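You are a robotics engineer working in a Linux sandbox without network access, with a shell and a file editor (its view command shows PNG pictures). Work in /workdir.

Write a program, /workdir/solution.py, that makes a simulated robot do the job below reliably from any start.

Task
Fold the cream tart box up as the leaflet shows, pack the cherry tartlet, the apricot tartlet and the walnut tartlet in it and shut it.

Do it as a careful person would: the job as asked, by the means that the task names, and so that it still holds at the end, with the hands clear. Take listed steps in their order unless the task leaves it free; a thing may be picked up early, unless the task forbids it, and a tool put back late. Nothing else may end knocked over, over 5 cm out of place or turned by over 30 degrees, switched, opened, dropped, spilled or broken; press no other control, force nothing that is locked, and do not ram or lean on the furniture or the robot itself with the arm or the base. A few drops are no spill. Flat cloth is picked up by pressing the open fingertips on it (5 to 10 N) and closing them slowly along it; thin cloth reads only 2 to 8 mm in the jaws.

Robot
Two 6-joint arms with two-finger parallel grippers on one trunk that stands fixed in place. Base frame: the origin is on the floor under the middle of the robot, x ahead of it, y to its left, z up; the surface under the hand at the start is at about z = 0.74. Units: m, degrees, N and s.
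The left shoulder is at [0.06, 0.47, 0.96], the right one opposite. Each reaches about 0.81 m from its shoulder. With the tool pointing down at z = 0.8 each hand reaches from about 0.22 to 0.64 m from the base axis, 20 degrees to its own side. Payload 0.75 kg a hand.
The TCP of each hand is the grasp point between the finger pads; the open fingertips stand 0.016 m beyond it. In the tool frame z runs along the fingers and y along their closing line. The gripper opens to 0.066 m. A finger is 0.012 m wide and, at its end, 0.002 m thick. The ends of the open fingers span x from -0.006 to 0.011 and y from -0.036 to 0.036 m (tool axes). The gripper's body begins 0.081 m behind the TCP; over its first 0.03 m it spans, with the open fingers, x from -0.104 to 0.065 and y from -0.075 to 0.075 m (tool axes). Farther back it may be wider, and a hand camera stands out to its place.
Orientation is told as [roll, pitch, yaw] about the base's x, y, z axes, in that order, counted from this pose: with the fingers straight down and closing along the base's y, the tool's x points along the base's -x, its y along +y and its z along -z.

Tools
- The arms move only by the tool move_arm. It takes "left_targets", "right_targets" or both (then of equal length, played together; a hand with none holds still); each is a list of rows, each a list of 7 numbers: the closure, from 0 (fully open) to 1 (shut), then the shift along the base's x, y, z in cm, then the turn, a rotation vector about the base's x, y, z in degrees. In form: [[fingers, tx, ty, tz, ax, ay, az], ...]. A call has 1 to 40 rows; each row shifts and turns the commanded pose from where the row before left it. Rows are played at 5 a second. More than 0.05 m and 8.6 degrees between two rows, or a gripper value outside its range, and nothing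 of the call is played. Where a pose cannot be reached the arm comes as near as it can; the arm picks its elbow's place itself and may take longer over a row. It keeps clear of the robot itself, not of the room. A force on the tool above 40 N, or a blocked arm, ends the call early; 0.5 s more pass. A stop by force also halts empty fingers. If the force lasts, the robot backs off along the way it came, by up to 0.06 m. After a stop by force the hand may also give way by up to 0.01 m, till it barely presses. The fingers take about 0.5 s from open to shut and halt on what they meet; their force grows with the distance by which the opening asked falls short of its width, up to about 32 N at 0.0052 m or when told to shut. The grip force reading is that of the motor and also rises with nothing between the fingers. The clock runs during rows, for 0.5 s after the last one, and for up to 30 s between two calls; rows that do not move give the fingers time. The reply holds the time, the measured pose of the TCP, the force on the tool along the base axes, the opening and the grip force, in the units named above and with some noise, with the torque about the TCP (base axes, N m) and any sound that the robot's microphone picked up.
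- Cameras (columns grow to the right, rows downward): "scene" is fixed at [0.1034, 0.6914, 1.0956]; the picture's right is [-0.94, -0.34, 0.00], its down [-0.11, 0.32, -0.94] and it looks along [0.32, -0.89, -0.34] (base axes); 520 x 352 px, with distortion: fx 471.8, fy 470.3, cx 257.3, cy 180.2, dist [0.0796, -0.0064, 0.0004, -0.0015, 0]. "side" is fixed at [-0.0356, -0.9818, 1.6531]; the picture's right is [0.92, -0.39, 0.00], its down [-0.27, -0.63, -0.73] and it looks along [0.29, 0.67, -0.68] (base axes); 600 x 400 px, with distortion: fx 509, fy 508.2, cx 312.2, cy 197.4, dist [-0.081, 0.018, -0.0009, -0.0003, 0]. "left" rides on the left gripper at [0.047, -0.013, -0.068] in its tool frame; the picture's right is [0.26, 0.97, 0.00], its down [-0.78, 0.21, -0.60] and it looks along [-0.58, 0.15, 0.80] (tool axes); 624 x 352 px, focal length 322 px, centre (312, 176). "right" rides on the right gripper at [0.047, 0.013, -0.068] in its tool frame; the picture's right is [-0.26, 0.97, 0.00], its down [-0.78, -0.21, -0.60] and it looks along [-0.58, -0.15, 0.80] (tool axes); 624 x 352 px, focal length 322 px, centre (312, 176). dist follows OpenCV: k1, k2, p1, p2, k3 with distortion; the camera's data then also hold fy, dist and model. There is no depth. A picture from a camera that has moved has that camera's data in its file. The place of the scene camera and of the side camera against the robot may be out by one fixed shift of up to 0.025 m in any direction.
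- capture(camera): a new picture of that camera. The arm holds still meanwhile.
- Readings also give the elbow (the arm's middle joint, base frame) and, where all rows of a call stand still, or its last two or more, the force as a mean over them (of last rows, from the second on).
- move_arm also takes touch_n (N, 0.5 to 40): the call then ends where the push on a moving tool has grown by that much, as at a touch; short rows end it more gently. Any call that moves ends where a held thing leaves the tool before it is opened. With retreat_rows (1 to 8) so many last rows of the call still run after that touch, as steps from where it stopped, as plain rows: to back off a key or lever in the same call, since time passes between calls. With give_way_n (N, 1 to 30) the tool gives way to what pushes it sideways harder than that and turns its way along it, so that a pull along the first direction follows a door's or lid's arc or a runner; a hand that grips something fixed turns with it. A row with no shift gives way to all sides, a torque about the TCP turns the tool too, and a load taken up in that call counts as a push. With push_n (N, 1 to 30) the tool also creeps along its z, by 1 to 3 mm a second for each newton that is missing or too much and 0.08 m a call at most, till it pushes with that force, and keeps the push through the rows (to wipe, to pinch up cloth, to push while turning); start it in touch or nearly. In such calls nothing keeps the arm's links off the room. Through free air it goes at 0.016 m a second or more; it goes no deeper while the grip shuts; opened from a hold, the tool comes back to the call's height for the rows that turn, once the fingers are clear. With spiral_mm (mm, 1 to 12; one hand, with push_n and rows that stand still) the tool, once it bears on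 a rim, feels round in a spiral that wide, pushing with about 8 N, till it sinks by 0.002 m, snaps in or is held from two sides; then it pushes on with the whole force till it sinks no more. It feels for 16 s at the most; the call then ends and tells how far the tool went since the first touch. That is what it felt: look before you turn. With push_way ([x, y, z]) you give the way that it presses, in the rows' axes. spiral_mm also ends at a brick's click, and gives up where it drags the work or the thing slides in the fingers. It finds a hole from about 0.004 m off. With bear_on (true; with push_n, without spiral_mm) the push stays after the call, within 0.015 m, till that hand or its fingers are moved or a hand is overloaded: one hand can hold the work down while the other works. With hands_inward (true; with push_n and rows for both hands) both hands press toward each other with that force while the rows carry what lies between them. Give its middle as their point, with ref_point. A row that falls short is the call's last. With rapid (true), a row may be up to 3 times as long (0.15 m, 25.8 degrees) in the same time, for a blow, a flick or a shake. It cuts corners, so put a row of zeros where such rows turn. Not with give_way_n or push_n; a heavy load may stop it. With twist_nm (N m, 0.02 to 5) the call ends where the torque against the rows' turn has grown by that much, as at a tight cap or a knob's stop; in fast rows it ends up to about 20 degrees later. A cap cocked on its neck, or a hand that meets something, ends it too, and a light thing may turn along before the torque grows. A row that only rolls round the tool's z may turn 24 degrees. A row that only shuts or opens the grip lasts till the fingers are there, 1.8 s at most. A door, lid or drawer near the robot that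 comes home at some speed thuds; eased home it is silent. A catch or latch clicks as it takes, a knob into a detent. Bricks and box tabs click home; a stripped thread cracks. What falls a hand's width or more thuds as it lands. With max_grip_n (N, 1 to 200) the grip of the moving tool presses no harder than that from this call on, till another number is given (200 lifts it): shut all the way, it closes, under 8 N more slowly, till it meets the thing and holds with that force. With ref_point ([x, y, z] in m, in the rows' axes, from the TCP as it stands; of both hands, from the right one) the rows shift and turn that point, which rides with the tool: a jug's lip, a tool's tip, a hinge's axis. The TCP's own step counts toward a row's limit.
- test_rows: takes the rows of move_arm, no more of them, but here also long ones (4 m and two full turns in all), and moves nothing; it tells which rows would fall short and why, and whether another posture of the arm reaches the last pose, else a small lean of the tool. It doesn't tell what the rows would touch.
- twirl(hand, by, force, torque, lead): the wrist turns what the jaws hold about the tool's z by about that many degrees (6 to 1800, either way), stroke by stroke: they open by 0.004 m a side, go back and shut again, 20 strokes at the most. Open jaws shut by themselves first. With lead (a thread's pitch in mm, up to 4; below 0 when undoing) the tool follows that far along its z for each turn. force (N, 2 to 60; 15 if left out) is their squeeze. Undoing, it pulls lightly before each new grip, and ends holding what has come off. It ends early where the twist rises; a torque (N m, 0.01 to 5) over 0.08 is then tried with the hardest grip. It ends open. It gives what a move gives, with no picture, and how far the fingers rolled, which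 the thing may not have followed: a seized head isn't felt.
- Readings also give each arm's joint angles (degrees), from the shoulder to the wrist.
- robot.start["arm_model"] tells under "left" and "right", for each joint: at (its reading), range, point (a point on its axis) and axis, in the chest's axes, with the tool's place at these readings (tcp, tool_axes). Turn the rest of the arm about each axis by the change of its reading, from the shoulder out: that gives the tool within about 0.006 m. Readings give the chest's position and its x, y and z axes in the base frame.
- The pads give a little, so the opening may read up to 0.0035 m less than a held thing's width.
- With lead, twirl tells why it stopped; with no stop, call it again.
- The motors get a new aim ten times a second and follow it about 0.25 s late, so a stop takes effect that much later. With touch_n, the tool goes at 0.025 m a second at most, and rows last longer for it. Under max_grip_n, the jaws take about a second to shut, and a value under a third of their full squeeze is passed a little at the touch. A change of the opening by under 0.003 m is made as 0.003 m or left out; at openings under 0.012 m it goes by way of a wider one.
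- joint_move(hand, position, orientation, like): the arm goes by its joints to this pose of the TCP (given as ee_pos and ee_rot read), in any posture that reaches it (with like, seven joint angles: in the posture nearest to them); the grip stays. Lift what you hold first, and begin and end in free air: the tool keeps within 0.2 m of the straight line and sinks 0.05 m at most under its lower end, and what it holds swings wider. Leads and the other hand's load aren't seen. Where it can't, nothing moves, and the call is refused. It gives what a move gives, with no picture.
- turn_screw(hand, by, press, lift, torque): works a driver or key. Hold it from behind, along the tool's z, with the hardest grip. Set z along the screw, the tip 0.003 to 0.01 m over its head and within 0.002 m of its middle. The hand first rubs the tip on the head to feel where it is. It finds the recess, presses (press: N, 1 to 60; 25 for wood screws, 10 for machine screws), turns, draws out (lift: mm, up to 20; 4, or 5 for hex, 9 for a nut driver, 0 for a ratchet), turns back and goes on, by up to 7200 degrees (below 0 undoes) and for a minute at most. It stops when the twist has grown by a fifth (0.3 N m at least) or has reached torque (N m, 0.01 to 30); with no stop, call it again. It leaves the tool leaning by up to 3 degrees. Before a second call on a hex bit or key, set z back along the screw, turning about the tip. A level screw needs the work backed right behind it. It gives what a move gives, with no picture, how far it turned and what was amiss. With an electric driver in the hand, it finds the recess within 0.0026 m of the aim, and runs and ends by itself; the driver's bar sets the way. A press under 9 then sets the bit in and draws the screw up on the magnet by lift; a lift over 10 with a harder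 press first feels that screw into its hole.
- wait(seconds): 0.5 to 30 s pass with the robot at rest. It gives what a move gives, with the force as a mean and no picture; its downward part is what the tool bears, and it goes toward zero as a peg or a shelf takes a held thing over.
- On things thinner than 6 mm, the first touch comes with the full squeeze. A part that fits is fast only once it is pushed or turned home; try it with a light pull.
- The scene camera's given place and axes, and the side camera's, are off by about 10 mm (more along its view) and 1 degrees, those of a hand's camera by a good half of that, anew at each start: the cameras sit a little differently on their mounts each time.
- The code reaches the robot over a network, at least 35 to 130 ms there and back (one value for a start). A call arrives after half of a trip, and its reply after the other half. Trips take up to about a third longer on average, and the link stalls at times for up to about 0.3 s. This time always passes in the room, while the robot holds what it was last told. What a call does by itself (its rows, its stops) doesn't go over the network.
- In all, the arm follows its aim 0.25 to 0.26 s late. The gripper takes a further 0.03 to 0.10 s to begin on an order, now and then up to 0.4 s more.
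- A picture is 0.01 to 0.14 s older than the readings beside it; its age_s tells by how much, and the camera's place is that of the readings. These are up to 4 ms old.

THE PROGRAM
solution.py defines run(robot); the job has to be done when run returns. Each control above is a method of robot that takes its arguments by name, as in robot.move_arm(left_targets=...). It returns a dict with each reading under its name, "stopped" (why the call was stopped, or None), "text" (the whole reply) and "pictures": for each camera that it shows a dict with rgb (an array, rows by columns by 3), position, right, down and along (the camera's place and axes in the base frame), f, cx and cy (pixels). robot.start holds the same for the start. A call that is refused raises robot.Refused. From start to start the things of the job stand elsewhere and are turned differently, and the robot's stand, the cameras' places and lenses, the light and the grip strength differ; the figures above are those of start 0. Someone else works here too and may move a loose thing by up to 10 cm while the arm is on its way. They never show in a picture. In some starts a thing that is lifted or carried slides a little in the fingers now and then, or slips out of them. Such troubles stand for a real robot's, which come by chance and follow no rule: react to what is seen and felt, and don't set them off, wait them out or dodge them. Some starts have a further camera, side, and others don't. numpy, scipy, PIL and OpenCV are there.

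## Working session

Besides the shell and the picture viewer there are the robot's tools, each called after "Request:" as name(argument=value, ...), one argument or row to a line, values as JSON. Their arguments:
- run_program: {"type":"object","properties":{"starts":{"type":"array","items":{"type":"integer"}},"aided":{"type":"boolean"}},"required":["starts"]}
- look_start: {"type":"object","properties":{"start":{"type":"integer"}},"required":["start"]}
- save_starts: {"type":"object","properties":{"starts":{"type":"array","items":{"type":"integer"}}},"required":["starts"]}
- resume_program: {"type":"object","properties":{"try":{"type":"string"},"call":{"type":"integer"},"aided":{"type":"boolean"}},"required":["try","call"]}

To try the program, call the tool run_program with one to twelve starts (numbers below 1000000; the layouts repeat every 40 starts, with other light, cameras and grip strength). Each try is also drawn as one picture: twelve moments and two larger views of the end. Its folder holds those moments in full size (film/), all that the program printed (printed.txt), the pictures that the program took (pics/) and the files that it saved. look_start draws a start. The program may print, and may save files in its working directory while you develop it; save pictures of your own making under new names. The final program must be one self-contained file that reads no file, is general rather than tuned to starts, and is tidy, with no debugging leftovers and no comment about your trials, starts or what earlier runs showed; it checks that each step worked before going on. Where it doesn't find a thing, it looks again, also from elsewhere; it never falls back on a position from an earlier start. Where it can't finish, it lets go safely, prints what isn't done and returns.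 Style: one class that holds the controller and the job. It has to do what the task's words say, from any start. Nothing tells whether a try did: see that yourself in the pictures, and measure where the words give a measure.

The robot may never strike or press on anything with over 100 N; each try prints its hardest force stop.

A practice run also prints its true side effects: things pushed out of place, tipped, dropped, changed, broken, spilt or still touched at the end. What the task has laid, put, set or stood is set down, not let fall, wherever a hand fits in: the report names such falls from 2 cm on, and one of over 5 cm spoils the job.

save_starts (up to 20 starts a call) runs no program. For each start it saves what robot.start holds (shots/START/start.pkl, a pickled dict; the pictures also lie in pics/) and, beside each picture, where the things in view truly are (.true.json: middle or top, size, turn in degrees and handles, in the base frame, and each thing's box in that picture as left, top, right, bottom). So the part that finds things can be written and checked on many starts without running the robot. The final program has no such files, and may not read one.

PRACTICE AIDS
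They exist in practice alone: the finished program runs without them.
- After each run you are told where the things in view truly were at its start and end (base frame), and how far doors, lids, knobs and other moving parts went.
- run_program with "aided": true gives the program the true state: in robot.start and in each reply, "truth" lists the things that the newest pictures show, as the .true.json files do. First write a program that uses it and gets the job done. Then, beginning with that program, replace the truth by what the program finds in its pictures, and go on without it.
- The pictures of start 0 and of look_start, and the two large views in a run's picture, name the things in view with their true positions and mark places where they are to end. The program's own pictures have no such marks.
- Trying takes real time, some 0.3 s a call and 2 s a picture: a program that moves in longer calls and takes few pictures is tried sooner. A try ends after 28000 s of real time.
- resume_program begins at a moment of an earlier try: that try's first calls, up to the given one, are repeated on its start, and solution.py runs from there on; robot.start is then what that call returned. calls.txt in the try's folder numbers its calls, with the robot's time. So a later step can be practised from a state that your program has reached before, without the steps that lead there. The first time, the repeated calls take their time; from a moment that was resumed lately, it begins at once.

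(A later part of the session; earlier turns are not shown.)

```bash
cd /workdir && cat dev/final.sh && sh dev/final.sh && awk 'length>120' solution.py | wc -l && wc solution.py && sed -n 1,410p solution.py
```

```text
cd /workdir; (cat src/a_head.py src/b_class.py; echo; cat src/[c-h]*.py) > solution.py; python3 -m py_compile solution.py; wc -l solution.py
1618 solution.py
0
 1618 10304 88644 solution.py
"""Fold the cream tart box as its leaflet shows, pack the three tartlets in it and shut it.

The hand cameras keep one estimate up to date: where the box lies, how far each crease is bent, and how far
each arm's readings are out. Every fold is planned from that estimate, overbent because card springs back,
and looked at again before the next one begins.
"""
import re
from contextlib import suppress
from types import SimpleNamespace

import cv2
import numpy as np
from scipy.spatial.transform import Rotation

LEFT, RIGHT = HANDS = ('left', 'right')
X, Y, Z = np.eye(3)
MM = 0.001
TABLE = 0.740
CARD = 0.003
SET = 0.59                               # the share of a held bend that the card keeps
STARTED, EAR_IN = 12, 78                 # degrees at which a side can be gripped, and an ear is in
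DOUBLED = 0.0095                         # the jaws shut to less than this on the rolled front wall
PINCH_AT = {'far': -114, 'near': 112}    # mm along a side where it is started off the table
BEND_AT = {'far': -50, 'near': 20}       # and where it is gripped to be bent
SPOTS = (36, -18, 3), (-44, -22, 3), (-4, 37, 3)    # for the tartlets, mm from the middle of the base
TRIES = 5

JOINTS = [0, 1, 3, 4, 5, 6]              # the third joint reading is a fixed dummy
OPEN = 0.066
TIP = np.array([0.0045, 0.0, 0.016])     # midway between the fingertips, tool axes
HAND = 0.216                             # from the wrist to the fingertips
STRETCHED, REACH = 0.606, 0.58           # from the shoulder to the wrist: at most, and with ease
TRUNK = 0.205                            # the box's walls keep beyond this x
KEEP_OUT = (0.755, 0.785, 0.84), (0.28, 0.25, 0.215)    # and at these heights the TCP keeps beyond these x

# How far a joint trails its command: friction (rad), and the parts that grow with the
# gravity torque of one kilogram at the hand (rad per N m); then its stiffness (N m per rad).
FRICTION = np.radians([0.275, 0.06, 0.55, 0.14, 0.177, 0.366])
LOAD_FRICTION = np.radians([0, 0.149, 0, 0, 0, 0])
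SAG = np.radians([0, 0.276, 0.139, 0.8, 0.175, 0])
STIFFNESS = np.array([65.0, 265.0, 227.0, 25.0, 45.0, 10.0])

# The estimate: the box's x, y and yaw; 14 crease angles; for each arm six joint errors, a shift of its base
# and one of its tool; and the shift and turn by which the camera is out in one picture alone.
BOX, CREASES, JITTER = slice(0, 3), slice(3, 17), slice(41, 47)
ARM = {LEFT: slice(17, 29), RIGHT: slice(29, 41)}
ARM_SPREAD = np.array([0.015, 0.008, 0.008, 0.05, 0.035, 0.04] + [0.004] * 3 + [0.001] * 3)
ARM_DRIFT = np.array([0.0002] * 3 + [0.0008] * 3 + [0.0003] * 3 + [0.0] * 3)
JITTER_SPREAD = np.array([0.0006] * 3 + [0.003] * 3)
SURE = 2.9                               # a crease known less well than by so many degrees is searched for

CELL = 0.002                             # the table as a grid
GRID = np.dstack(np.meshgrid(np.arange(0.1, 0.8, CELL), np.arange(-0.7, 0.6, CELL), indexing='ij'))


def unit(vector):
    vector = np.asarray(vector, float)
    return vector / np.maximum(np.linalg.norm(vector, axis=-1, keepdims=True), 1e-12)


def polar(radius, degrees):
    return radius * np.array([np.cos(np.radians(degrees)), np.sin(np.radians(degrees))])


def from_vector(vector):
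    return Rotation.from_rotvec(vector).as_matrix()


def to_vector(matrix):
    return Rotation.from_matrix(matrix).as_rotvec()


def turn(axis, degrees):
    return from_vector(np.radians(degrees) * unit(axis))


def tool_axes(roll_pitch_yaw):
    """The tool's axes (columns) for an orientation as the robot tells it."""
    return Rotation.from_euler('xyz', roll_pitch_yaw, degrees=True).as_matrix() @ np.diag([-1.0, 1.0, -1.0])


def hand_axes(back, facing):
    """Tool axes, given the way from the fingertips to the wrist and the side that the hand camera sees."""
    z = -unit(back)
    x = -unit(facing - z * (z @ facing))
    return np.column_stack([x, np.cross(z, x), z])


def pose(tip, axes, gap=None, force=(0, 0, 0), rows=1):
    """A pose of the fingertips, with the opening to ask for, the force to exert and the fewest rows to take."""
    return SimpleNamespace(tip=np.array(tip, float), axes=axes, gap=gap, force=np.array(force, float), rows=rows)


def shifted(start, shift=0.0, rows=1, force=(0, 0, 0), gap=None):
    return pose(start.tip + shift, start.axes, start.gap if gap is None else gap, force, rows)


def lattice(*ranges):
    """All combinations of the values, one to a row."""
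    return np.stack(np.meshgrid(*ranges, indexing='ij'), -1).reshape(-1, len(ranges))


def either_way(reach, step):
    return step * np.arange(-round(reach / step), round(reach / step) + 1)


def project(camera, points):
    local = (points - camera.place) @ camera.axes
    return camera.centre + camera.focal * local[..., :2] / np.maximum(local[..., 2:], 1e-3)


def sample(image, pixels):
    """The image's values at a table of pixels, with NaN outside it."""
    return cv2.remap(image, np.clip(pixels, -9, 9999).astype(np.float32), None, cv2.INTER_LINEAR, borderValue=np.nan)


def make_panels():
    """The blank in mm: u points away from the robot, v toward the front wall.

    Each panel has its parent, a point of its crease, its way outward from there, and its convex outline."""
    def mirrored(*half):
        return [*half, *[(-u, v) for u, v in half[::-1]]]

    def sided(sign, *outline):
        return [(sign * u, v) for u, v in outline[::sign]]

    panels = {
        'base': (None, (0, 0), (0, 0), mirrored((97.5, -91.6), (97.5, 91.6))),
        'front wall': ('base', (0, 91.6), (0, 1), mirrored((97.7, 91.6), (97.7, 141.6))),
        'wall top': ('front wall', (0, 141.6), (0, 1), mirrored((94.2, 141.6), (94.0, 148.5))),
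        'inner wall': ('wall top', (0, 148.5), (0, 1), mirrored((94.0, 148.5), (92.2, 194.9))),
        'back wall': ('base', (0, -91.6), (0, -1), mirrored((97.5, -141.6), (97.5, -91.6))),
        'lid': ('back wall', (0, -141.6), (0, -1), mirrored((93.3, -314), (93.3, -141.6))),
        'flap': ('lid', (0, -314), (0, -1), mirrored((77, -356.7), (88, -314)))}
    for side, sign in (('far', 1), ('near', -1)):
        panels[side + ' side'] = ('base', (sign * 97.5, 0), (sign, 0), sided(
            sign, (97.5, -88.4), (147.9, -88.4), (147.9, 88.4), (97.5, 88.4)))
        panels[side + ' front ear'] = (side + ' side', (sign * 97.5, 88.2), (0, 1), sided(
            sign, (99.8, 88.2), (146, 88.2), (146, 128.5), (136, 147), (99.8, 147)))
        panels[side + ' back ear'] = (side + ' side', (sign * 97.5, -88.2), (0, -1), sided(
            sign, (100, -145.9), (135.5, -145.9), (146, -126.5), (146, -88.2), (100, -88.2)))
        panels[side + ' wing'] = ('lid', (sign * 93, -141.6), (sign, 0), sided(
            sign, (93, -307.8), (135, -291.5), (135, -193), (122.6, -170.6), (111.5, -157.5), (101, -149.7),
            (93, -148)))
    return {name: SimpleNamespace(parent=parent, crease=np.array([*crease, 1.5]) * MM, out=np.array([*out, 0.0]),
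                                  outline=np.array(outline) * MM, number=number, index=2 + number)
            for number, (name, (parent, crease, out, outline)) in enumerate(panels.items())}


def make_slabs():
    """The blank as convex slabs (panels, tabs and slots) for casting rays, and points along the slabs' edges."""
    shapes = [(panel.number, panel.outline, True) for panel in PANELS.values()]
    corners = np.array([(1, -1), (1, 1), (-1, 1), (-1, -1)])
    for sign in (1, -1):
        shapes.append((PANELS['inner wall'].number, ((sign * 54.5, 196.4) + corners * (17, 1.5)) * MM, True))
        shapes.append((PANELS['base'].number, ((sign * 53.2, 84.65) + corners * (17.7, 1.95)) * MM, False))
    planes, points = [], []
    for owner, outline, card in shapes:
        top = CARD if card else 1.02 * CARD
        sides = [(*Z, top, card), (*-Z, 0, card)]
        for start, end in zip(outline, np.roll(outline, -1, 0)):
            along, length = unit(end - start), np.linalg.norm(end - start)
            out = np.array([along[1], -along[0]])
            joined = any(cv2.pointPolygonTest(np.float32(other / MM), tuple((start + end) / 2 / MM + out), True) > 0
                         for _, other, _ in shapes)
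            sides.append((*out, 0, out @ start, card and joined))
            count = int(length / 0.007)
            points += [(*(start + (k + 0.5) / count * (end - start)), z, *along, 0, owner, joined and card)
                       for k in range(count) for z in (0, top)]
        planes.append(sides + sides[:1] * (9 - len(sides)))
    planes, points = np.array(planes), np.array(points)
    return (SimpleNamespace(owner=[shape[0] for shape in shapes], normal=planes[..., :3], offset=planes[..., 3],
                            card=planes[..., 4] > 0),
            SimpleNamespace(point=points[:, :3], along=points[:, 3:6], owner=points[:, 6].astype(int),
                            crease=points[:, 7] > 0))


def make_chains():
    """For each panel, the panels whose creases move it."""
    chains = np.eye(len(PANELS), dtype=bool)
    for panel in PANELS.values():
        if panel.parent:
            chains[panel.number] |= chains[PANELS[panel.parent].number]
    return chains


def make_finger_edges():
    """Points on the outline of the open fingers as their camera sees it, and the outline's way there (tool axes)."""
    points, ways = [], []
    for sign in (-1, 1):
        corners = np.array([(15.3, 48.7, -14), (9.1, 36, 16), (9.1, 33, 16), (-0.4, 33, 16.1), (-13.1, 36.5, -18.9)])
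        corners = corners * (MM, sign * MM, MM)
        for start, count in ((0, 16), (2, 8), (3, 16)):
            way = corners[start + 1] - corners[start]
            points += [corners[start] + share * way for share in np.linspace(1 / count, 1 - 1 / count, count)]
            ways += [sign * unit(way)] * count
    return SimpleNamespace(point=np.array(points), along=np.array(ways))


PANELS = make_panels()
SLABS, EDGES = make_slabs()
CHAINS = make_chains()
FINGER_EDGES = make_finger_edges()


class Packer:
    """Controller and job."""

    def __init__(self, robot):
        self.robot, self.last = robot, robot.start
        self.state, spread = np.zeros(JITTER.stop), np.zeros(JITTER.stop)
        spread[CREASES], spread[ARM[LEFT]], spread[ARM[RIGHT]] = 0.002, ARM_SPREAD, ARM_SPREAD
        self.doubt = np.diag(spread ** 2)
        self.arms, self.mounts, self.card_tint = {}, {}, {}
        self.view = self.clearance = self.table_edge = None
        self.heard, self.packed, self.worked = '', [], set()
        self.cramped = self.retrying = False
        for hand in HANDS:
            self.make_arm(hand)

    # ------------------------------------------------------------------ arms

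    def make_arm(self, hand):
        model = self.robot.start['arm_model'][hand]
        chest = np.array(self.last['chest position'])
        arm = SimpleNamespace(
            at=np.radians(model['at'])[JOINTS], limits=np.radians(model['range'])[JOINTS],
            points=np.array(model['point'])[JOINTS] + chest, axes=unit(np.array(model['axis'])[JOINTS]),
            tcp=np.array(model['tcp']) + chest, tool=from_vector(to_vector(np.array(model['tool_axes']).T)),
            closure=0.0, aim=None, going=np.zeros(6))
        arm.cross = np.cross(np.eye(3)[None], arm.axes[:, None])
        self.arms[hand] = arm
        self.anchor(hand)

    def forward(self, hand, q):
        """TCP, tool axes, Jacobian and joint places at these joint angles."""
        arm = self.arms[hand]
        angle = (q - arm.at)[:, None, None]
        steps = np.eye(3) + np.sin(angle) * arm.cross + (1 - np.cos(angle)) * arm.cross @ arm.cross
        rotation, shift = np.eye(3), np.zeros(3)
        places, axes = np.zeros((6, 3)), np.zeros((6, 3))
        for j in range(6):
            places[j], axes[j] = rotation @ arm.points[j] + shift, rotation @ arm.axes[j]
            rotation = rotation @ steps[j]
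            shift = places[j] - rotation @ arm.points[j]
        tcp = rotation @ arm.tcp + shift
        return tcp, rotation @ arm.tool, np.vstack([np.cross(axes, tcp - places).T, axes.T]), places

    def inverse(self, hand, tcp, axes, q):
        """Joint angles near q for a pose, or None."""
        limits = self.arms[hand].limits
        weight = np.array([1, 1, 1, 0.2, 0.2, 0.2])
        for _ in range(30):
            at, at_axes, jacobian, _ = self.forward(hand, q)
            error = np.r_[tcp - at, to_vector(axes @ at_axes.T)] * weight
            if np.linalg.norm(error) < 2e-5:
                return q
            jacobian = jacobian * weight[:, None]
            step = np.linalg.solve(jacobian.T @ jacobian + 1e-6 * np.eye(6), jacobian.T @ error)
            q = np.clip(q + step * min(1.0, 0.5 / np.abs(step).max()), limits[:, 0] + 0.05, limits[:, 1] - 0.05)
        return None

    def read_pose(self, hand):
        return np.array(self.last[hand + '_ee_pos']), tool_axes(self.last[hand + '_ee_rot'])

    def joints(self, hand):
        return np.radians(self.last[hand + '_joint angles'])[JOINTS]

    def gap(self, hand):
        return self.last[hand + '_finger_gap']

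    def true_pose(self, hand, q=None, errors=None):
        """Where the fingertips truly are at these joint readings, and the tool's axes."""
        errors = self.state[ARM[hand]] if errors is None else errors
        tcp, axes, _, _ = self.forward(hand, (self.joints(hand) if q is None else q) + errors[:6])
        return tcp + errors[6:9] + axes @ (errors[9:12] + TIP), axes

    def joints_for(self, hand, tip, axes, q):
        """The joint readings that truly put the fingertips at a pose, or None."""
        errors = self.state[ARM[hand]]
        q = self.inverse(hand, tip - errors[6:9] - axes @ (errors[9:12] + TIP), axes, q + errors[:6])
        return None if q is None else q - errors[:6]

    def lead(self, hand, q, going, force=None):
        """How far the joints must be commanded beyond q, going in these directions and exerting this force."""
        tcp, axes, jacobian, places = self.forward(hand, q)
        gravity = 9.81 * np.cross(jacobian[3:].T, tcp - 0.12 * axes[:, 2] - places)[:, 2]
        lead = SAG * gravity + (FRICTION + LOAD_FRICTION * np.abs(gravity)) * going
        if force is not None:
            lead = lead + jacobian.T @ np.r_[force, np.cross(axes @ TIP, force)] / STIFFNESS
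        return lead

    def anchor(self, hand):
        """Take the commanded pose to be the one that holds the arm where it is."""
        arm, q = self.arms[hand], self.joints(hand)
        arm.command = self.forward(hand, q + self.lead(hand, q, 0))[:2]
        arm.doubt = np.diag([0.004] * 3 + [0.006] * 3) ** 2

    def learn_command(self, hand, moved):
        """After a move through free air, the joints that moved tell where the command really lies."""
        arm, q = self.arms[hand], self.joints(hand)
        tcp, axes, jacobian, _ = self.forward(hand, q + self.lead(hand, q, arm.going))
        to_joints = np.linalg.pinv(jacobian, 1e-3)[moved]
        surprise = to_joints @ np.r_[tcp - arm.command[0], to_vector(axes @ arm.command[1].T)]
        arm.doubt = arm.doubt + np.diag([0.0005] * 3 + [0.0008] * 3) ** 2
        noise = to_joints @ np.diag([0.0006] * 3 + [0.002] * 3) ** 2 @ to_joints.T + 0.0012 ** 2 * np.eye(len(surprise))
        gain = arm.doubt @ to_joints.T @ np.linalg.inv(to_joints @ arm.doubt @ to_joints.T + noise)
        fix = gain @ surprise
        arm.doubt = arm.doubt - gain @ to_joints @ arm.doubt
        arm.command = arm.command[0] + fix[:3], from_vector(fix[3:]) @ arm.command[1]

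    def call(self, name, **arguments):
        reply = getattr(self.robot, name)(**arguments)
        if 'clock' in reply:
            self.last = reply
        self.heard += reply.get('heard') or ''
        return reply

    def plan(self, hand, way, step):
        """The commanded poses, row by row, for a way of poses, with the lead that the soft joints need."""
        arm = self.arms[hand]
        q = self.joints(hand)
        before = self.here(hand)
        closure, going = arm.closure, arm.going.copy()
        commands, travel, trailing = [], np.zeros(6), np.zeros(6)
        for goal in way:
            swing = to_vector(goal.axes @ before.axes.T)
            count = max(goal.rows, int(np.ceil(max(np.linalg.norm(goal.tip - before.tip) / step,
                                                   np.linalg.norm(swing) / min(4 * step, 0.11)))))
            closure = closure if goal.gap is None else float(np.clip(1 - goal.gap / OPEN, 0, 1))
            for share in np.arange(1, count + 1) / count:
                q_next = self.joints_for(hand, before.tip + share * (goal.tip - before.tip),
                                         from_vector(share * swing) @ before.axes, q)
                if q_next is None:
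                    raise RuntimeError('the %s arm cannot reach there' % hand)
                change = q_next - q
                moving = np.abs(change) > np.radians(0.03)
                travel = np.where(moving & (change * going <= 0), -trailing, travel) + np.abs(change)
                trailing = 0.5 * trailing + np.abs(change)
                going = np.where(moving, np.sign(change), going)
                q = q_next
                force = before.force + share * (goal.force - before.force)
                commands.append((*self.forward(hand, q + self.lead(hand, q, going, force))[:2], closure))
            before = goal
        return SimpleNamespace(commands=commands, going=going, aim=before, moved=travel > np.radians(0.5))

    def send(self, queue, options):
        """Play as much of a queue of commands (for each row, a command for each hand) as one call takes.

        Returns the reply and how many of the commands were played."""
        rows, done = {hand: [] for hand in queue[0]}, []
        for number, commands in enumerate(queue):
            steps = {hand: np.r_[100 * (tcp - self.arms[hand].command[0]),
                                 np.degrees(to_vector(axes @ self.arms[hand].command[1].T))]
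                     for hand, (tcp, axes, _) in commands.items()}
            parts = 1 + int(max(max(np.linalg.norm(step[:3]) / 4.9, np.linalg.norm(step[3:]) / 8.5)
                                for step in steps.values()))
            if len(done) + parts > 40:
                break
            done += [number] * parts
            for hand, (tcp, axes, closure) in commands.items():
                rows[hand] += [[closure, *(steps[hand] / parts).tolist()]] * parts
                self.arms[hand].command, self.arms[hand].closure = (tcp, axes), closure
        reply = self.call('move_arm', **{hand + '_targets': rows[hand] for hand in rows}, **options)
        row = re.search(r'row (\d+)', reply['stopped'] or '')
        return reply, done[min(int(row[1]), len(done)) - 1] if row else done[-1] + 1

    def move(self, ways, step=0.03, hold=0, free=False, **options):
        """Play a way for one hand or for both. `free`: it ends in free air."""
        plans = {hand: self.plan(hand, way, step) for hand, way in ways.items()}
        length = max(len(plan.commands) for plan in plans.values()) + hold
        queue = [{hand: plan.commands[min(row, len(plan.commands) - 1)] for hand, plan in plans.items()}
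                 for row in range(length)]
        resting = [hand for hand in HANDS if hand not in plans]
        harmless = ['left the tool'] + ['(%s hand)' % hand for hand in resting]
        while queue:
            reply, played = self.send(queue, options)
            queue, stop = queue[played:], reply['stopped']
            if stop:
                self.recover(resting)
            if 'out of reach' in reply['text'] or (stop and not any(words in stop for words in harmless)):
                for hand in plans:
                    self.arms[hand].aim = None
                    if not stop:
                        self.anchor(hand)
                raise RuntimeError(stop or 'an arm fell short')
        for hand, plan in plans.items():
            self.arms[hand].going, self.arms[hand].aim = plan.going, plan.aim
            if np.linalg.norm(self.true_pose(hand)[0] - plan.aim.tip) > 0.025:
                raise RuntimeError('the %s hand is held up' % hand)
            if free and plan.moved.any():
                self.learn_command(hand, plan.moved)

    def recover(self, resting):
        """A stop sets both hands' commands to where the hands are. Give the resting ones theirs back."""
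        wanted = {hand: (*self.arms[hand].command, self.arms[hand].closure) for hand in resting}
        for hand in HANDS:
            self.anchor(hand)
        if wanted and self.send([wanted] * 2, {})[0]['stopped']:
            self.recover([])

    def settle(self, hand, within=0.0012):
        """Trim the hand onto its aim, in free air."""
        aim = self.arms[hand].aim
        for _ in range(3):
            if aim is None or np.linalg.norm(self.true_pose(hand)[0] - aim.tip) < within:
                break
            self.move({hand: [pose(aim.tip, aim.axes, rows=1)]}, hold=1, free=True)

    # ------------------------------------------------------------------ the box's shape
```

```bash
cd /workdir && cat src/d_box.py src/e_eyes.py src/h_run.py
```

```text
    # ------------------------------------------------------------------ the box's shape

    def frames(self, state=None):
        """For each panel, the rotation and the shift that carry it from the flat blank to where it is."""
        state = self.state if state is None else state
        axes = np.cross([panel.out for panel in PANELS.values()], Z)
        axes[0] = Z
        rotations = from_vector(axes * state[2:CREASES.stop, None])
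        shifts = np.tile([*state[:2], TABLE], (len(PANELS), 1))
        for panel in list(PANELS.values())[1:]:
            parent, bend = PANELS[panel.parent].number, rotations[panel.number]
            shifts[panel.number] = shifts[parent] + rotations[parent] @ (panel.crease - bend @ panel.crease)
            rotations[panel.number] = rotations[parent] @ bend
        return rotations, shifts

    def angle(self, name):
        return np.degrees(self.state[PANELS[name].index])

    def spread(self, name):
        return np.degrees(np.sqrt(self.doubt[PANELS[name].index, PANELS[name].index]))

    def expect(self, name, degrees, spread):
        """Take a crease to be bent about so far, till a picture tells better."""
        index = PANELS[name].index
        self.doubt[index], self.doubt[:, index] = 0, 0
        self.state[index], self.doubt[index, index] = np.radians(degrees), np.radians(spread) ** 2
        if spread > SURE:
            self.worked.add(name)

    def loose_panels(self):
        """The panels that can swing: those off the table that the rolled front wall has not locked."""
        raised = CHAINS[:, 1:] @ (np.abs(self.state[CREASES]) > np.radians(SURE))
        return [panel for name, panel in PANELS.items()
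                if raised[panel.number] and not (self.is_locked() and re.search('side|front|top|inner', name))]

    def loosen(self):
        """Allow for a raised lid, and the creases that this step has worked on, being bent otherwise than meant."""
        if self.angle('back wall') > STARTED:
            self.worked |= {'back wall', 'lid'}
        for name in self.worked:
            self.expect(name, self.angle(name), max(self.spread(name), 0.25 * self.angle(name), 12))

    def touched(self):
        """Allow for the box having slid a little."""
        self.doubt[BOX, BOX] += np.diag([0.008, 0.008, 0.05]) ** 2

    def box_axes(self):
        return from_vector(self.state[2] * Z)

    def box_point(self, u=0, v=0, z=0):
        """A point in mm from the middle of the box's base, with z from the table."""
        return np.r_[self.state[:2], TABLE] + self.box_axes() @ np.array([u, v, z]) * MM

    def box_points(self, frames=None):
        """Points along the edges of all panels."""
        rotations, shifts = (part[EDGES.owner] for part in frames or self.frames())
        return np.einsum('nij,nj->ni', rotations, EDGES.point) + shifts

    def crease(self, name, along=0.0, facing=Y):
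        """A panel's crease, at so many mm along it from its point. `facing` (blank axes) tells which way is along."""
        panel = PANELS[name]
        rotation, shift = (part[PANELS[panel.parent].number] for part in self.frames())
        return SimpleNamespace(point=shift + rotation @ (panel.crease + facing * along * MM), along=rotation @ facing,
                               out=rotation @ panel.out, plane=rotation @ np.column_stack([panel.out, Z]))

    @staticmethod
    def astride(crease, place, lean, width=0, finger=0, gap=None, force=(0, 0), rows=3):
        """A pose with the jaws across a crease, leaning inward by `lean`.

        `place` (mm outward and up from the crease) is that of the outer (1) or inner (-1) fingertip or of
        the point between them (0) when the jaws stand `width` apart."""
        tip = crease.point + crease.plane @ (place - finger * polar(width / 2, lean)) * MM
        axes = hand_axes(crease.plane @ polar(1, 90 + lean), crease.along)
        return pose(tip, axes, (width if gap is None else gap) * MM, crease.plane @ force, rows)

    @staticmethod
    def cast(frames, origin, rays):
        """How many ray lengths away each ray meets the box, and whether it meets a cream face there."""
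        rotations, shifts = (part[SLABS.owner] for part in frames)
        normals = np.einsum('sij,skj->ski', rotations, SLABS.normal)
        room = SLABS.offset + np.einsum('ski,si->sk', normals, shifts - origin)
        slope = (rays @ normals.reshape(-1, 3).T).reshape(-1, *room.shape) + 1e-12
        reach = room / slope
        enter = np.where(slope < 0, reach, -np.inf)
        first = enter.max(2)
        first[(first < 0) | (first > np.where(slope > 0, reach, np.inf).min(2))] = np.inf
        ray, slab = np.arange(len(rays)), first.argmin(1)
        return first[ray, slab], np.isfinite(first[ray, slab]) & SLABS.card[slab, enter[ray, slab].argmax(1)]

    # ------------------------------------------------------------------ seeing

    @staticmethod
    def in_picture(camera, points, along):
        """Edge points as pixels, with the edge's normal there and the pixels it moves by for each metre (`pull`)."""
        local = (points - camera.place) @ camera.axes
        sheet = np.cross(local, along @ camera.axes)
        sheet /= np.maximum(np.linalg.norm(sheet[:, :2], axis=1, keepdims=True), 1e-12)
        return SimpleNamespace(point=points, pixel=project(camera, points), normal=sheet[:, :2],
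                               pull=sheet @ camera.axes.T * camera.focal / np.maximum(local[:, 2:], 1e-3))

    @staticmethod
    def find_steps(image, edges, reach):
        """How many pixels along each edge's normal the image falls most steeply, and by how much it falls."""
        offsets = either_way(min(np.max(reach), 40) + 2, 0.5)
        values = sample(image, edges.pixel[:, None] + offsets[:, None] * edges.normal[:, None])
        fall, offsets = np.nan_to_num(values[:, :-4] - values[:, 4:]), offsets[3:-3]
        before, here, after = fall[:, :-2], fall[:, 1:-1], fall[:, 2:]
        peaks = here * (here >= before) * (here >= after)
        best = np.arange(len(fall)), np.argmax(peaks * np.maximum(1 - (offsets / reach[:, None]) ** 2 / 1.5, 0), 1)
        between = (before - after)[best] / np.minimum((before - 2 * here + after)[best], -1e-6)
        return offsets[best[1]] + 0.25 * np.clip(between, -1, 1), peaks[best] * (np.abs(offsets[best[1]]) <= reach)

    def fit_mount(self, hand, picture):
        """Find how the camera sits on the hand from where its picture shows the open fingers."""
        tcp, axes = self.read_pose(hand)
        given = axes.T @ np.column_stack([picture['right'], picture['down'], picture['along']])
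        mount = SimpleNamespace(place=axes.T @ (picture['position'] - tcp), axes=from_vector(to_vector(given)),
                                focal=picture['f'], centre=np.array([picture['cx'], picture['cy']]))
        dark = -np.sqrt(picture['rgb'].astype(np.float32).mean(2))
        smooth = cv2.GaussianBlur(dark, (0, 0), 1.2)
        normal = self.in_picture(mount, FINGER_EDGES.point, FINGER_EDGES.along).normal
        error = np.zeros(6)
        for reach, step, width in ((15, 1.5, 4), (2, 0.5, 2)):
            trials = error[:3] + lattice(*[either_way(reach, step) * MM] * 3)
            pixels = project(mount, FINGER_EDGES.point - trials[:, None])
            fall = sample(smooth, pixels - width * normal) - sample(smooth, pixels + width * normal)
            error[:3] = trials[np.argmax(np.nansum(np.clip(fall, -1, 2.5), 1))]
        mount.place = mount.place + error[:3]
        prior = np.diag([140.0] * 3 + [100.0] * 3) ** 2
        for reach in (4, 4, 3, 2, 2, 1.5, 1.5, 1.5):
            edges = self.in_picture(mount, FINGER_EDGES.point, FINGER_EDGES.along)
            offset, fall = self.find_steps(dark, edges, np.full(len(normal), reach))
            slopes = -np.c_[edges.pull, np.cross(edges.point - mount.place, edges.pull)]
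            weighted = slopes.T * np.clip((fall - 0.7) / 1.5, 0, 1) ** 2 / np.hypot(1, offset / 0.3)
            change = np.linalg.solve(weighted @ slopes + prior, weighted @ offset - prior @ error)
            error += change
            mount.place, mount.axes = mount.place + change[:3], from_vector(change[3:]) @ mount.axes
        fingers = np.zeros(dark.shape, np.uint8)
        for sign in (-1, 1):
            corners = [(x, sign * (33 + y), 16 - up) for up in (0, 62)
                       for x in (-0.4 - 0.4 * up, 9.1 + 0.25 * up) for y in (0.08 * up, 3 + 0.45 * up)]
            cv2.fillConvexPoly(fingers, cv2.convexHull(np.int32(project(mount, np.array(corners) * MM))), 1)
        mount.fingers = cv2.dilate(fingers, np.ones((7, 7), np.uint8))
        self.mounts[hand] = mount

    def camera(self, view, state):
        """The camera that took a view, according to an estimate."""
        mount = self.mounts[view.hand]
        tip, axes = self.true_pose(view.hand, view.joints, state[ARM[view.hand]])
        axes = from_vector(state[JITTER][3:]) @ axes
        return SimpleNamespace(place=tip + state[JITTER][:3] + axes @ (mount.place - TIP), axes=axes @ mount.axes,
                               focal=mount.focal, centre=mount.centre)

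    def photograph(self, hand):
        """A picture by a hand: `cream` is high on card, `tint` holds warmth and brightness; NaN on the robot."""
        picture = self.call('capture', camera=hand)['pictures'][hand]
        if hand not in self.mounts:
            self.fit_mount(hand, picture)
        view = SimpleNamespace(hand=hand, joints=self.joints(hand), state=self.state.copy())
        camera, hidden = self.camera(view, self.state), self.mounts[hand].fingers.copy()
        other = LEFT if hand == RIGHT else RIGHT
        tip, axes = self.true_pose(other)
        elbow, _, wrist = self.forward(other, self.joints(other))[3][2:5]
        half = self.gap(other) / 2 / MM
        balls = [(tip + axes @ (x, sign * y, -up) * MM, radius * MM) for sign in (-1, 1) for x, y, up, radius in (
            (0, half, 5, 12), (0, half + 6, 28, 20), (0, half + 12, 62, 30), (0, 45, 115, 42), (-65, 0, 130, 42))]
        balls += [(wrist + share * (end - wrist), 0.05) for end in (elbow, (tip + wrist) / 2)
                  for share in np.linspace(0, 1, 7)]
        balls += [(self.true_pose(hand)[0], 0.035)] * (self.gap(hand) < 0.055)
        for middle, radius in balls:
            depth = (middle - camera.place) @ camera.axes[:, 2]
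            if depth > 0.5 * np.linalg.norm(middle - camera.place):
                size = camera.focal * radius * np.linalg.norm(middle - camera.place) / depth ** 2
                cv2.circle(hidden, np.int32(project(camera, middle)).tolist(), int(size), 1, -1)
        logs = np.log(cv2.GaussianBlur(picture['rgb'].astype(np.float32), (0, 0), 0.7) + 6)
        logs[hidden > 0] = np.nan
        red, green, blue = logs.transpose(2, 0, 1)
        view.cream, view.tint = 3.5 * (green - red) + blue - 0.75 * green, (red - blue, green.copy())
        return view

    def outline(self, view, state, panels):
        """The points of these panels' edges where the view should show card on one side and none on the other."""
        frames, camera = self.frames(state), self.camera(view, state)
        ways = np.einsum('nij,nj->ni', frames[0][EDGES.owner], EDGES.along)
        edges = self.in_picture(camera, self.box_points(frames), ways)
        beside = edges.pixel[:, None] + np.array([[-3], [3]]) * edges.normal[:, None]
        scale = np.linalg.norm(edges.pull, axis=1)
        chosen = np.flatnonzero(panels[EDGES.owner] & np.isfinite(sample(view.cream, beside)).all(1) & (scale < 1e4))
        rays, across = edges.point[chosen] - camera.place, 1.2 * edges.pull[chosen] / scale[chosen, None] ** 2
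        reach, card = self.cast(frames, camera.place, np.vstack([rays, rays - across, rays + across]))
        card = card.reshape(3, -1).astype(int)
        sign = (card[1] - card[2]) * (reach[:len(rays)] > 0.998)
        chosen, sign = chosen[sign != 0], sign[sign != 0, None]
        return SimpleNamespace(point=edges.point[chosen], pixel=edges.pixel[chosen], normal=sign * edges.normal[chosen],
                               pull=sign * edges.pull[chosen], scale=scale[chosen], owner=EDGES.owner[chosen],
                               crease=EDGES.crease[chosen], count=len(chosen), camera=camera, frames=frames)

    def slide_to_fit(self, view, state, panels, reach, swing, step):
        """The estimate with the box shifted and turned to where its outline fits the view best."""
        edges = self.outline(view, state, panels)
        if edges.count < 10:
            return state
        some = slice(None, None, 1 + edges.count // 200)
        middle, across = np.r_[state[:2], TABLE], 0.8 * step * unit(edges.pull[some])
        shifts = lattice(either_way(reach, step), either_way(reach, step), [0])
        yaws, scores = either_way(np.radians(swing), step / 0.17), []
        for yaw in yaws:
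            inside, outside = (sample(view.cream, project(
                edges.camera, (edges.point[some] + side * across - middle) @ from_vector(yaw * Z).T
                + middle + shifts[:, None])) for side in (-1, 1))
            scores.append(np.nansum(np.clip((inside - outside) / 0.45, -1, 1), 1)
                          - 3 * (shifts ** 2).sum(1) / reach ** 2 - 3 * (yaw / yaws[-1]) ** 2)
        yaw, shift = np.unravel_index(np.argmax(scores), (len(yaws), len(shifts)))
        state = state.copy()
        state[BOX] += [*shifts[shift, :2], yaws[yaw]]
        return state

    def bend_to_fit(self, view, state, doubt, panel, panels):
        """The best fit of these panels to the view, of those with one crease bent to each angle that looks likely."""
        spread, moved = np.sqrt(doubt[panel.index, panel.index]), panels & CHAINS[:, panel.number]
        length = np.max((EDGES.point[moved[EDGES.owner]] - panel.crease) @ panel.out)
        lowest = 0 if panel.parent == 'base' else -0.3
        angles = np.unique(np.maximum(self.state[panel.index] + either_way(2.5 * spread, 0.0018 / length), lowest))
        trials = np.tile(state, (len(angles), 1))
        trials[:, panel.index] = angles
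        scores = -0.5 * ((angles - self.state[panel.index]) / spread) ** 2
        for number, trial in enumerate(trials):
            edges = self.outline(view, trial, moved)
            if edges.count:
                fall = self.find_steps(view.cream, edges, np.maximum(0.0015 * edges.scale, 1.2))[1]
                scores[number] += np.sum(np.clip(fall / 0.25, 0, 1) - 0.45)
        fits = []
        while len(fits) < 4 and np.isfinite(scores.max()):
            best = scores.argmax()
            scores[max(best - 2, 0):best + 3] = -np.inf
            fits.append(self.refine(view, trials[best], doubt, panels, (3.5, 2.5, 1.5)))
        return max(fits, key=lambda fit: fit.score)

    def slopes(self, view, state, edges):
        """How many pixels each edge point moves by for each unit of each figure of the estimate."""
        def turning(middle):
            return np.cross(edges.point - middle, edges.pull)

        slopes = np.zeros((edges.count, len(state)))
        slopes[:, :2] = edges.pull[:, :2]
        for panel in PANELS.values():
            rotation, shift = (part[panel.number] for part in edges.frames)
            axis = rotation @ np.cross(panel.out, Z) if panel.parent else Z
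            moved = CHAINS[edges.owner, panel.number]
            slopes[:, panel.index] = moved * (turning(shift + rotation @ panel.crease) @ axis)
        tcp, axes, jacobian, _ = self.forward(view.hand, view.joints + state[ARM[view.hand]][:6])
        slopes[:, JITTER] = -np.c_[edges.pull, turning(tcp + axes @ TIP)]
        slopes[:, ARM[view.hand]] = -np.c_[np.c_[edges.pull, turning(tcp)] @ jacobian, edges.pull, edges.pull @ axes]
        return slopes

    def refine(self, view, state, doubt, panels, reaches):
        """Kalman update of the estimate by the edges found within ever smaller reaches (mm) of a first guess."""
        fit = SimpleNamespace(state=state, doubt=doubt, found=np.zeros(len(PANELS)), sought=np.zeros(len(PANELS)))
        for reach in reaches:
            edges = self.outline(view, fit.state, panels)
            if edges.count < 5:
                break
            window = np.maximum(reach * MM * edges.scale, 2.0)
            offset, fall = self.find_steps(view.cream, edges, window)
            slopes = self.slopes(view, fit.state, edges)
            noise = np.hypot(1.0, np.where(edges.crease, 0.0016, 0.0008) * edges.scale)
            trust, miss = np.clip((fall - 0.1) / 0.15, 0, 1) / noise ** 2, 0 * offset
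            for _ in range(4):
                weighted = slopes.T * trust / (1 + (miss / (0.3 * window)) ** 2)
                fit.doubt = np.linalg.solve(np.eye(len(state)) + doubt @ weighted @ slopes, doubt)
                state = self.state + fit.doubt @ weighted @ (offset + slopes @ (fit.state - self.state))
                miss = offset - slopes @ (state - fit.state)
            fit.state = state
            fit.found = np.bincount(edges.owner, (fall > 0.12) & (np.abs(miss) < 0.75 * window), len(PANELS))
            fit.sought = np.bincount(edges.owner, minlength=len(PANELS))
        fit.share = fit.found.sum() / max(fit.sought.sum(), 1)
        change = fit.state - self.state
        fit.score = fit.found.sum() - 0.6 * fit.sought.sum() - 0.25 * change @ np.linalg.solve(doubt, change)
        return fit

    def match(self, view, reach=0.0):
        """Fit the estimate to a view. With `reach`, the box may lie that far from where it is thought to."""
        state, doubt = self.state, self.doubt.copy()
        spread = np.sqrt(np.diag(doubt))
        unsure = np.r_[False, spread[CREASES] > np.radians(SURE)]
        sure = ~CHAINS[:, unsure].any(1)
        if reach:
            doubt[BOX, BOX] += np.diag([reach, reach, 0.5]) ** 2
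            for share in (1, 0.25):
                state = self.slide_to_fit(view, state, sure, share * reach, share * 40, 0.011)
        if spread[ARM[view.hand]][3:6].max() > 0.02:
            reaches = (24, 18, 12, 8, 5, 3, 2)
        else:
            state, reaches = self.slide_to_fit(view, state, sure, 0.021, 7, 0.003), (4, 3, 2)
        fit = self.refine(view, state, doubt, sure, reaches)
        for panel in PANELS.values():
            if unsure[panel.number]:
                unsure[panel.number] = False
                fit = self.bend_to_fit(view, fit.state, doubt, panel, ~CHAINS[:, unsure].any(1))
        fit = self.refine(view, fit.state, doubt, ~unsure, (3, 2, 1.5))
        for panel in self.loose_panels():
            moved = CHAINS[:, panel.number]
            if fit.share > 0.38 and fit.found[moved].sum() < 0.85 * fit.sought[moved].sum() - 4:
                wider = doubt.copy()
                wider[panel.index, panel.index] += np.radians(12) ** 2
                other = self.bend_to_fit(view, fit.state, wider, panel, ~unsure)
                if min(other.score - fit.score, other.found.sum() - fit.found.sum()) > 4:
                    fit, doubt = other, wider
        return fit

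    def look(self, hand, reach=0.0):
        """Update the estimate by a new picture, and tell whether the picture agreed with it."""
        self.state[JITTER], self.doubt[JITTER], self.doubt[:, JITTER] = 0, 0, 0
        view = self.view = self.photograph(hand)
        self.doubt[JITTER, JITTER] = np.diag(JITTER_SPREAD ** 2)
        self.doubt[ARM[hand], ARM[hand]] += np.diag(ARM_DRIFT ** 2)
        fit = self.match(view)
        if reach and fit.share < 0.85:
            fit = max(fit, self.match(view, reach), key=lambda one: one.score)
        view.fit = fit
        jumped = np.linalg.norm((fit.state - self.state)[:2]) > 0.012
        lenient = not reach and (self.retrying or any(arm.closure > 0.9 for arm in self.arms.values()))
        fewest = 50 if reach and (jumped or fit.share < 0.9) else 12
        if fit.share < (0.4 if lenient else 0.6) or fit.found.sum() < fewest:
            return not reach and fit.sought.sum() < 20
        self.state, self.doubt, view.state = fit.state, (fit.doubt + fit.doubt.T) / 2, fit.state.copy()
        return True

    def from_above(self, view, height):
        """A view's `tint` on the table's grid, for things of this height."""
        camera = self.camera(view, np.r_[self.state[:JITTER.start], view.state[JITTER]])
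        cells = np.dstack([GRID, np.full(GRID.shape[:2], TABLE + height)])
        steep = unit(camera.place - cells)[..., 2] > 0.6
        return np.where(steep, [sample(image, project(camera, cells)) for image in view.tint], np.nan)

    def blank_cells(self, *states):
        """The cells that the flat blank covers by any of these estimates."""
        cells = np.zeros(GRID.shape[:2], np.uint8)
        for state in states:
            for panel in PANELS.values():
                corners = panel.outline @ from_vector(state[2] * Z)[:2, :2].T + state[:2]
                cv2.fillConvexPoly(cells, np.int32((corners - GRID[0, 0]) / CELL)[:, ::-1].copy(), 1)
        return cells

    def map_table(self, views):
        """Find the table's near edge, and how far each cell is from anything that is neither wood nor the blank."""
        maps = [self.from_above(view, 0.003) for view in views]
        blanks = [self.blank_cells(view.state, self.state) for view in views]
        for hand in HANDS:
            card = np.hstack([one[:, blank > 0] for one, blank, view in zip(maps, blanks, views) if view.hand == hand])
            self.card_tint[hand] = np.nanmedian(card, 1)[:, None, None]
        warmth, light = np.stack([one - self.card_tint[view.hand] for one, view in zip(maps, views)], 1)
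        wood = (warmth > 0.05) & (warmth < 0.75) & (light > -0.85)
        seen = np.isfinite(warmth) & [cv2.dilate(blank, np.ones((7, 7))) == 0 for blank in blanks]
        pairs = seen[:, 6:] & seen[:, :-6]
        steps = pairs & (sum(np.abs(tint[:, 6:] - tint[:, :-6]) for tint in (warmth, light)) > 0.3)
        lines = GRID[:-6, 0, 0][2 * steps.sum((0, 2)) > np.maximum(pairs.sum((0, 2)), 60)]
        self.table_edge = lines[lines < 0.31].max(initial=0.18)
        taken = (2 * (wood & seen).sum(0) < seen.sum(0)) & (GRID[..., 0] > self.table_edge + 0.012)
        taken = cv2.morphologyEx(np.uint8(taken), cv2.MORPH_OPEN, np.ones((4, 4)))
        for contour in cv2.findContours(taken, cv2.RETR_EXTERNAL, cv2.CHAIN_APPROX_SIMPLE)[0]:
            patch = cv2.drawContours(0 * taken, [contour], -1, 1, -1)
            sharp = np.sum(patch[3:-3] * steps.any(0)) > 0.04 * patch.sum()    # unlike glare
            taken[patch > 0] = sharp and patch.sum() > 180
        taken = cv2.morphologyEx(taken, cv2.MORPH_CLOSE, np.ones((25, 25)))
        self.clearance = CELL * (cv2.distanceTransform(1 - taken, cv2.DIST_L2, 5)
                                 - cv2.distanceTransform(taken, cv2.DIST_L2, 5))

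    def tartlets_in_view(self):
        """The middles of the golden discs of a tartlet's size that the last picture shows."""
        golden = (self.from_above(self.view, 0.017) - self.card_tint[self.view.hand])[0]
        seen, golden = np.float32(np.isfinite(golden)), np.float32(np.clip(np.nan_to_num(golden), 0, 0.8))
        radius = np.hypot(*np.meshgrid(*[either_way(0.036, CELL)] * 2))

        def mean(inner, outer):
            ring = np.float32((radius >= inner) & (radius < outer))
            area = cv2.filter2D(seen, -1, ring, borderType=cv2.BORDER_CONSTANT)
            total = cv2.filter2D(golden, -1, ring, borderType=cv2.BORDER_CONSTANT)
            return np.where(area > 0.6 * ring.sum(), total / np.maximum(area, 1), np.nan)

        crust = mean(0.015, 0.026)
        score = np.nan_to_num(np.where(crust > 0.5, crust - mean(0.026, 0.035), 0))
        found = []
        while score.max() > 0.25:
            middle = GRID[np.unravel_index(score.argmax(), score.shape)]
            score[np.linalg.norm(GRID - middle, axis=2) < 0.042] = 0
            found.append(np.r_[middle, TABLE + 0.005])
        return found


def run(robot):
    Packer(robot).work()
```

```bash
cd /workdir && sh dev/final.sh && awk 'length>120' solution.py | wc -l && grep -n -i "truth\|open(\|pickle\|debug" solution.py; md5sum solution.py; df -h /workdir | tail -1
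```

```text
1618 solution.py
0
89e29d65c224649267209278a92b0cff  solution.py
/dev/vda        252G   11G   71G  13% /
```

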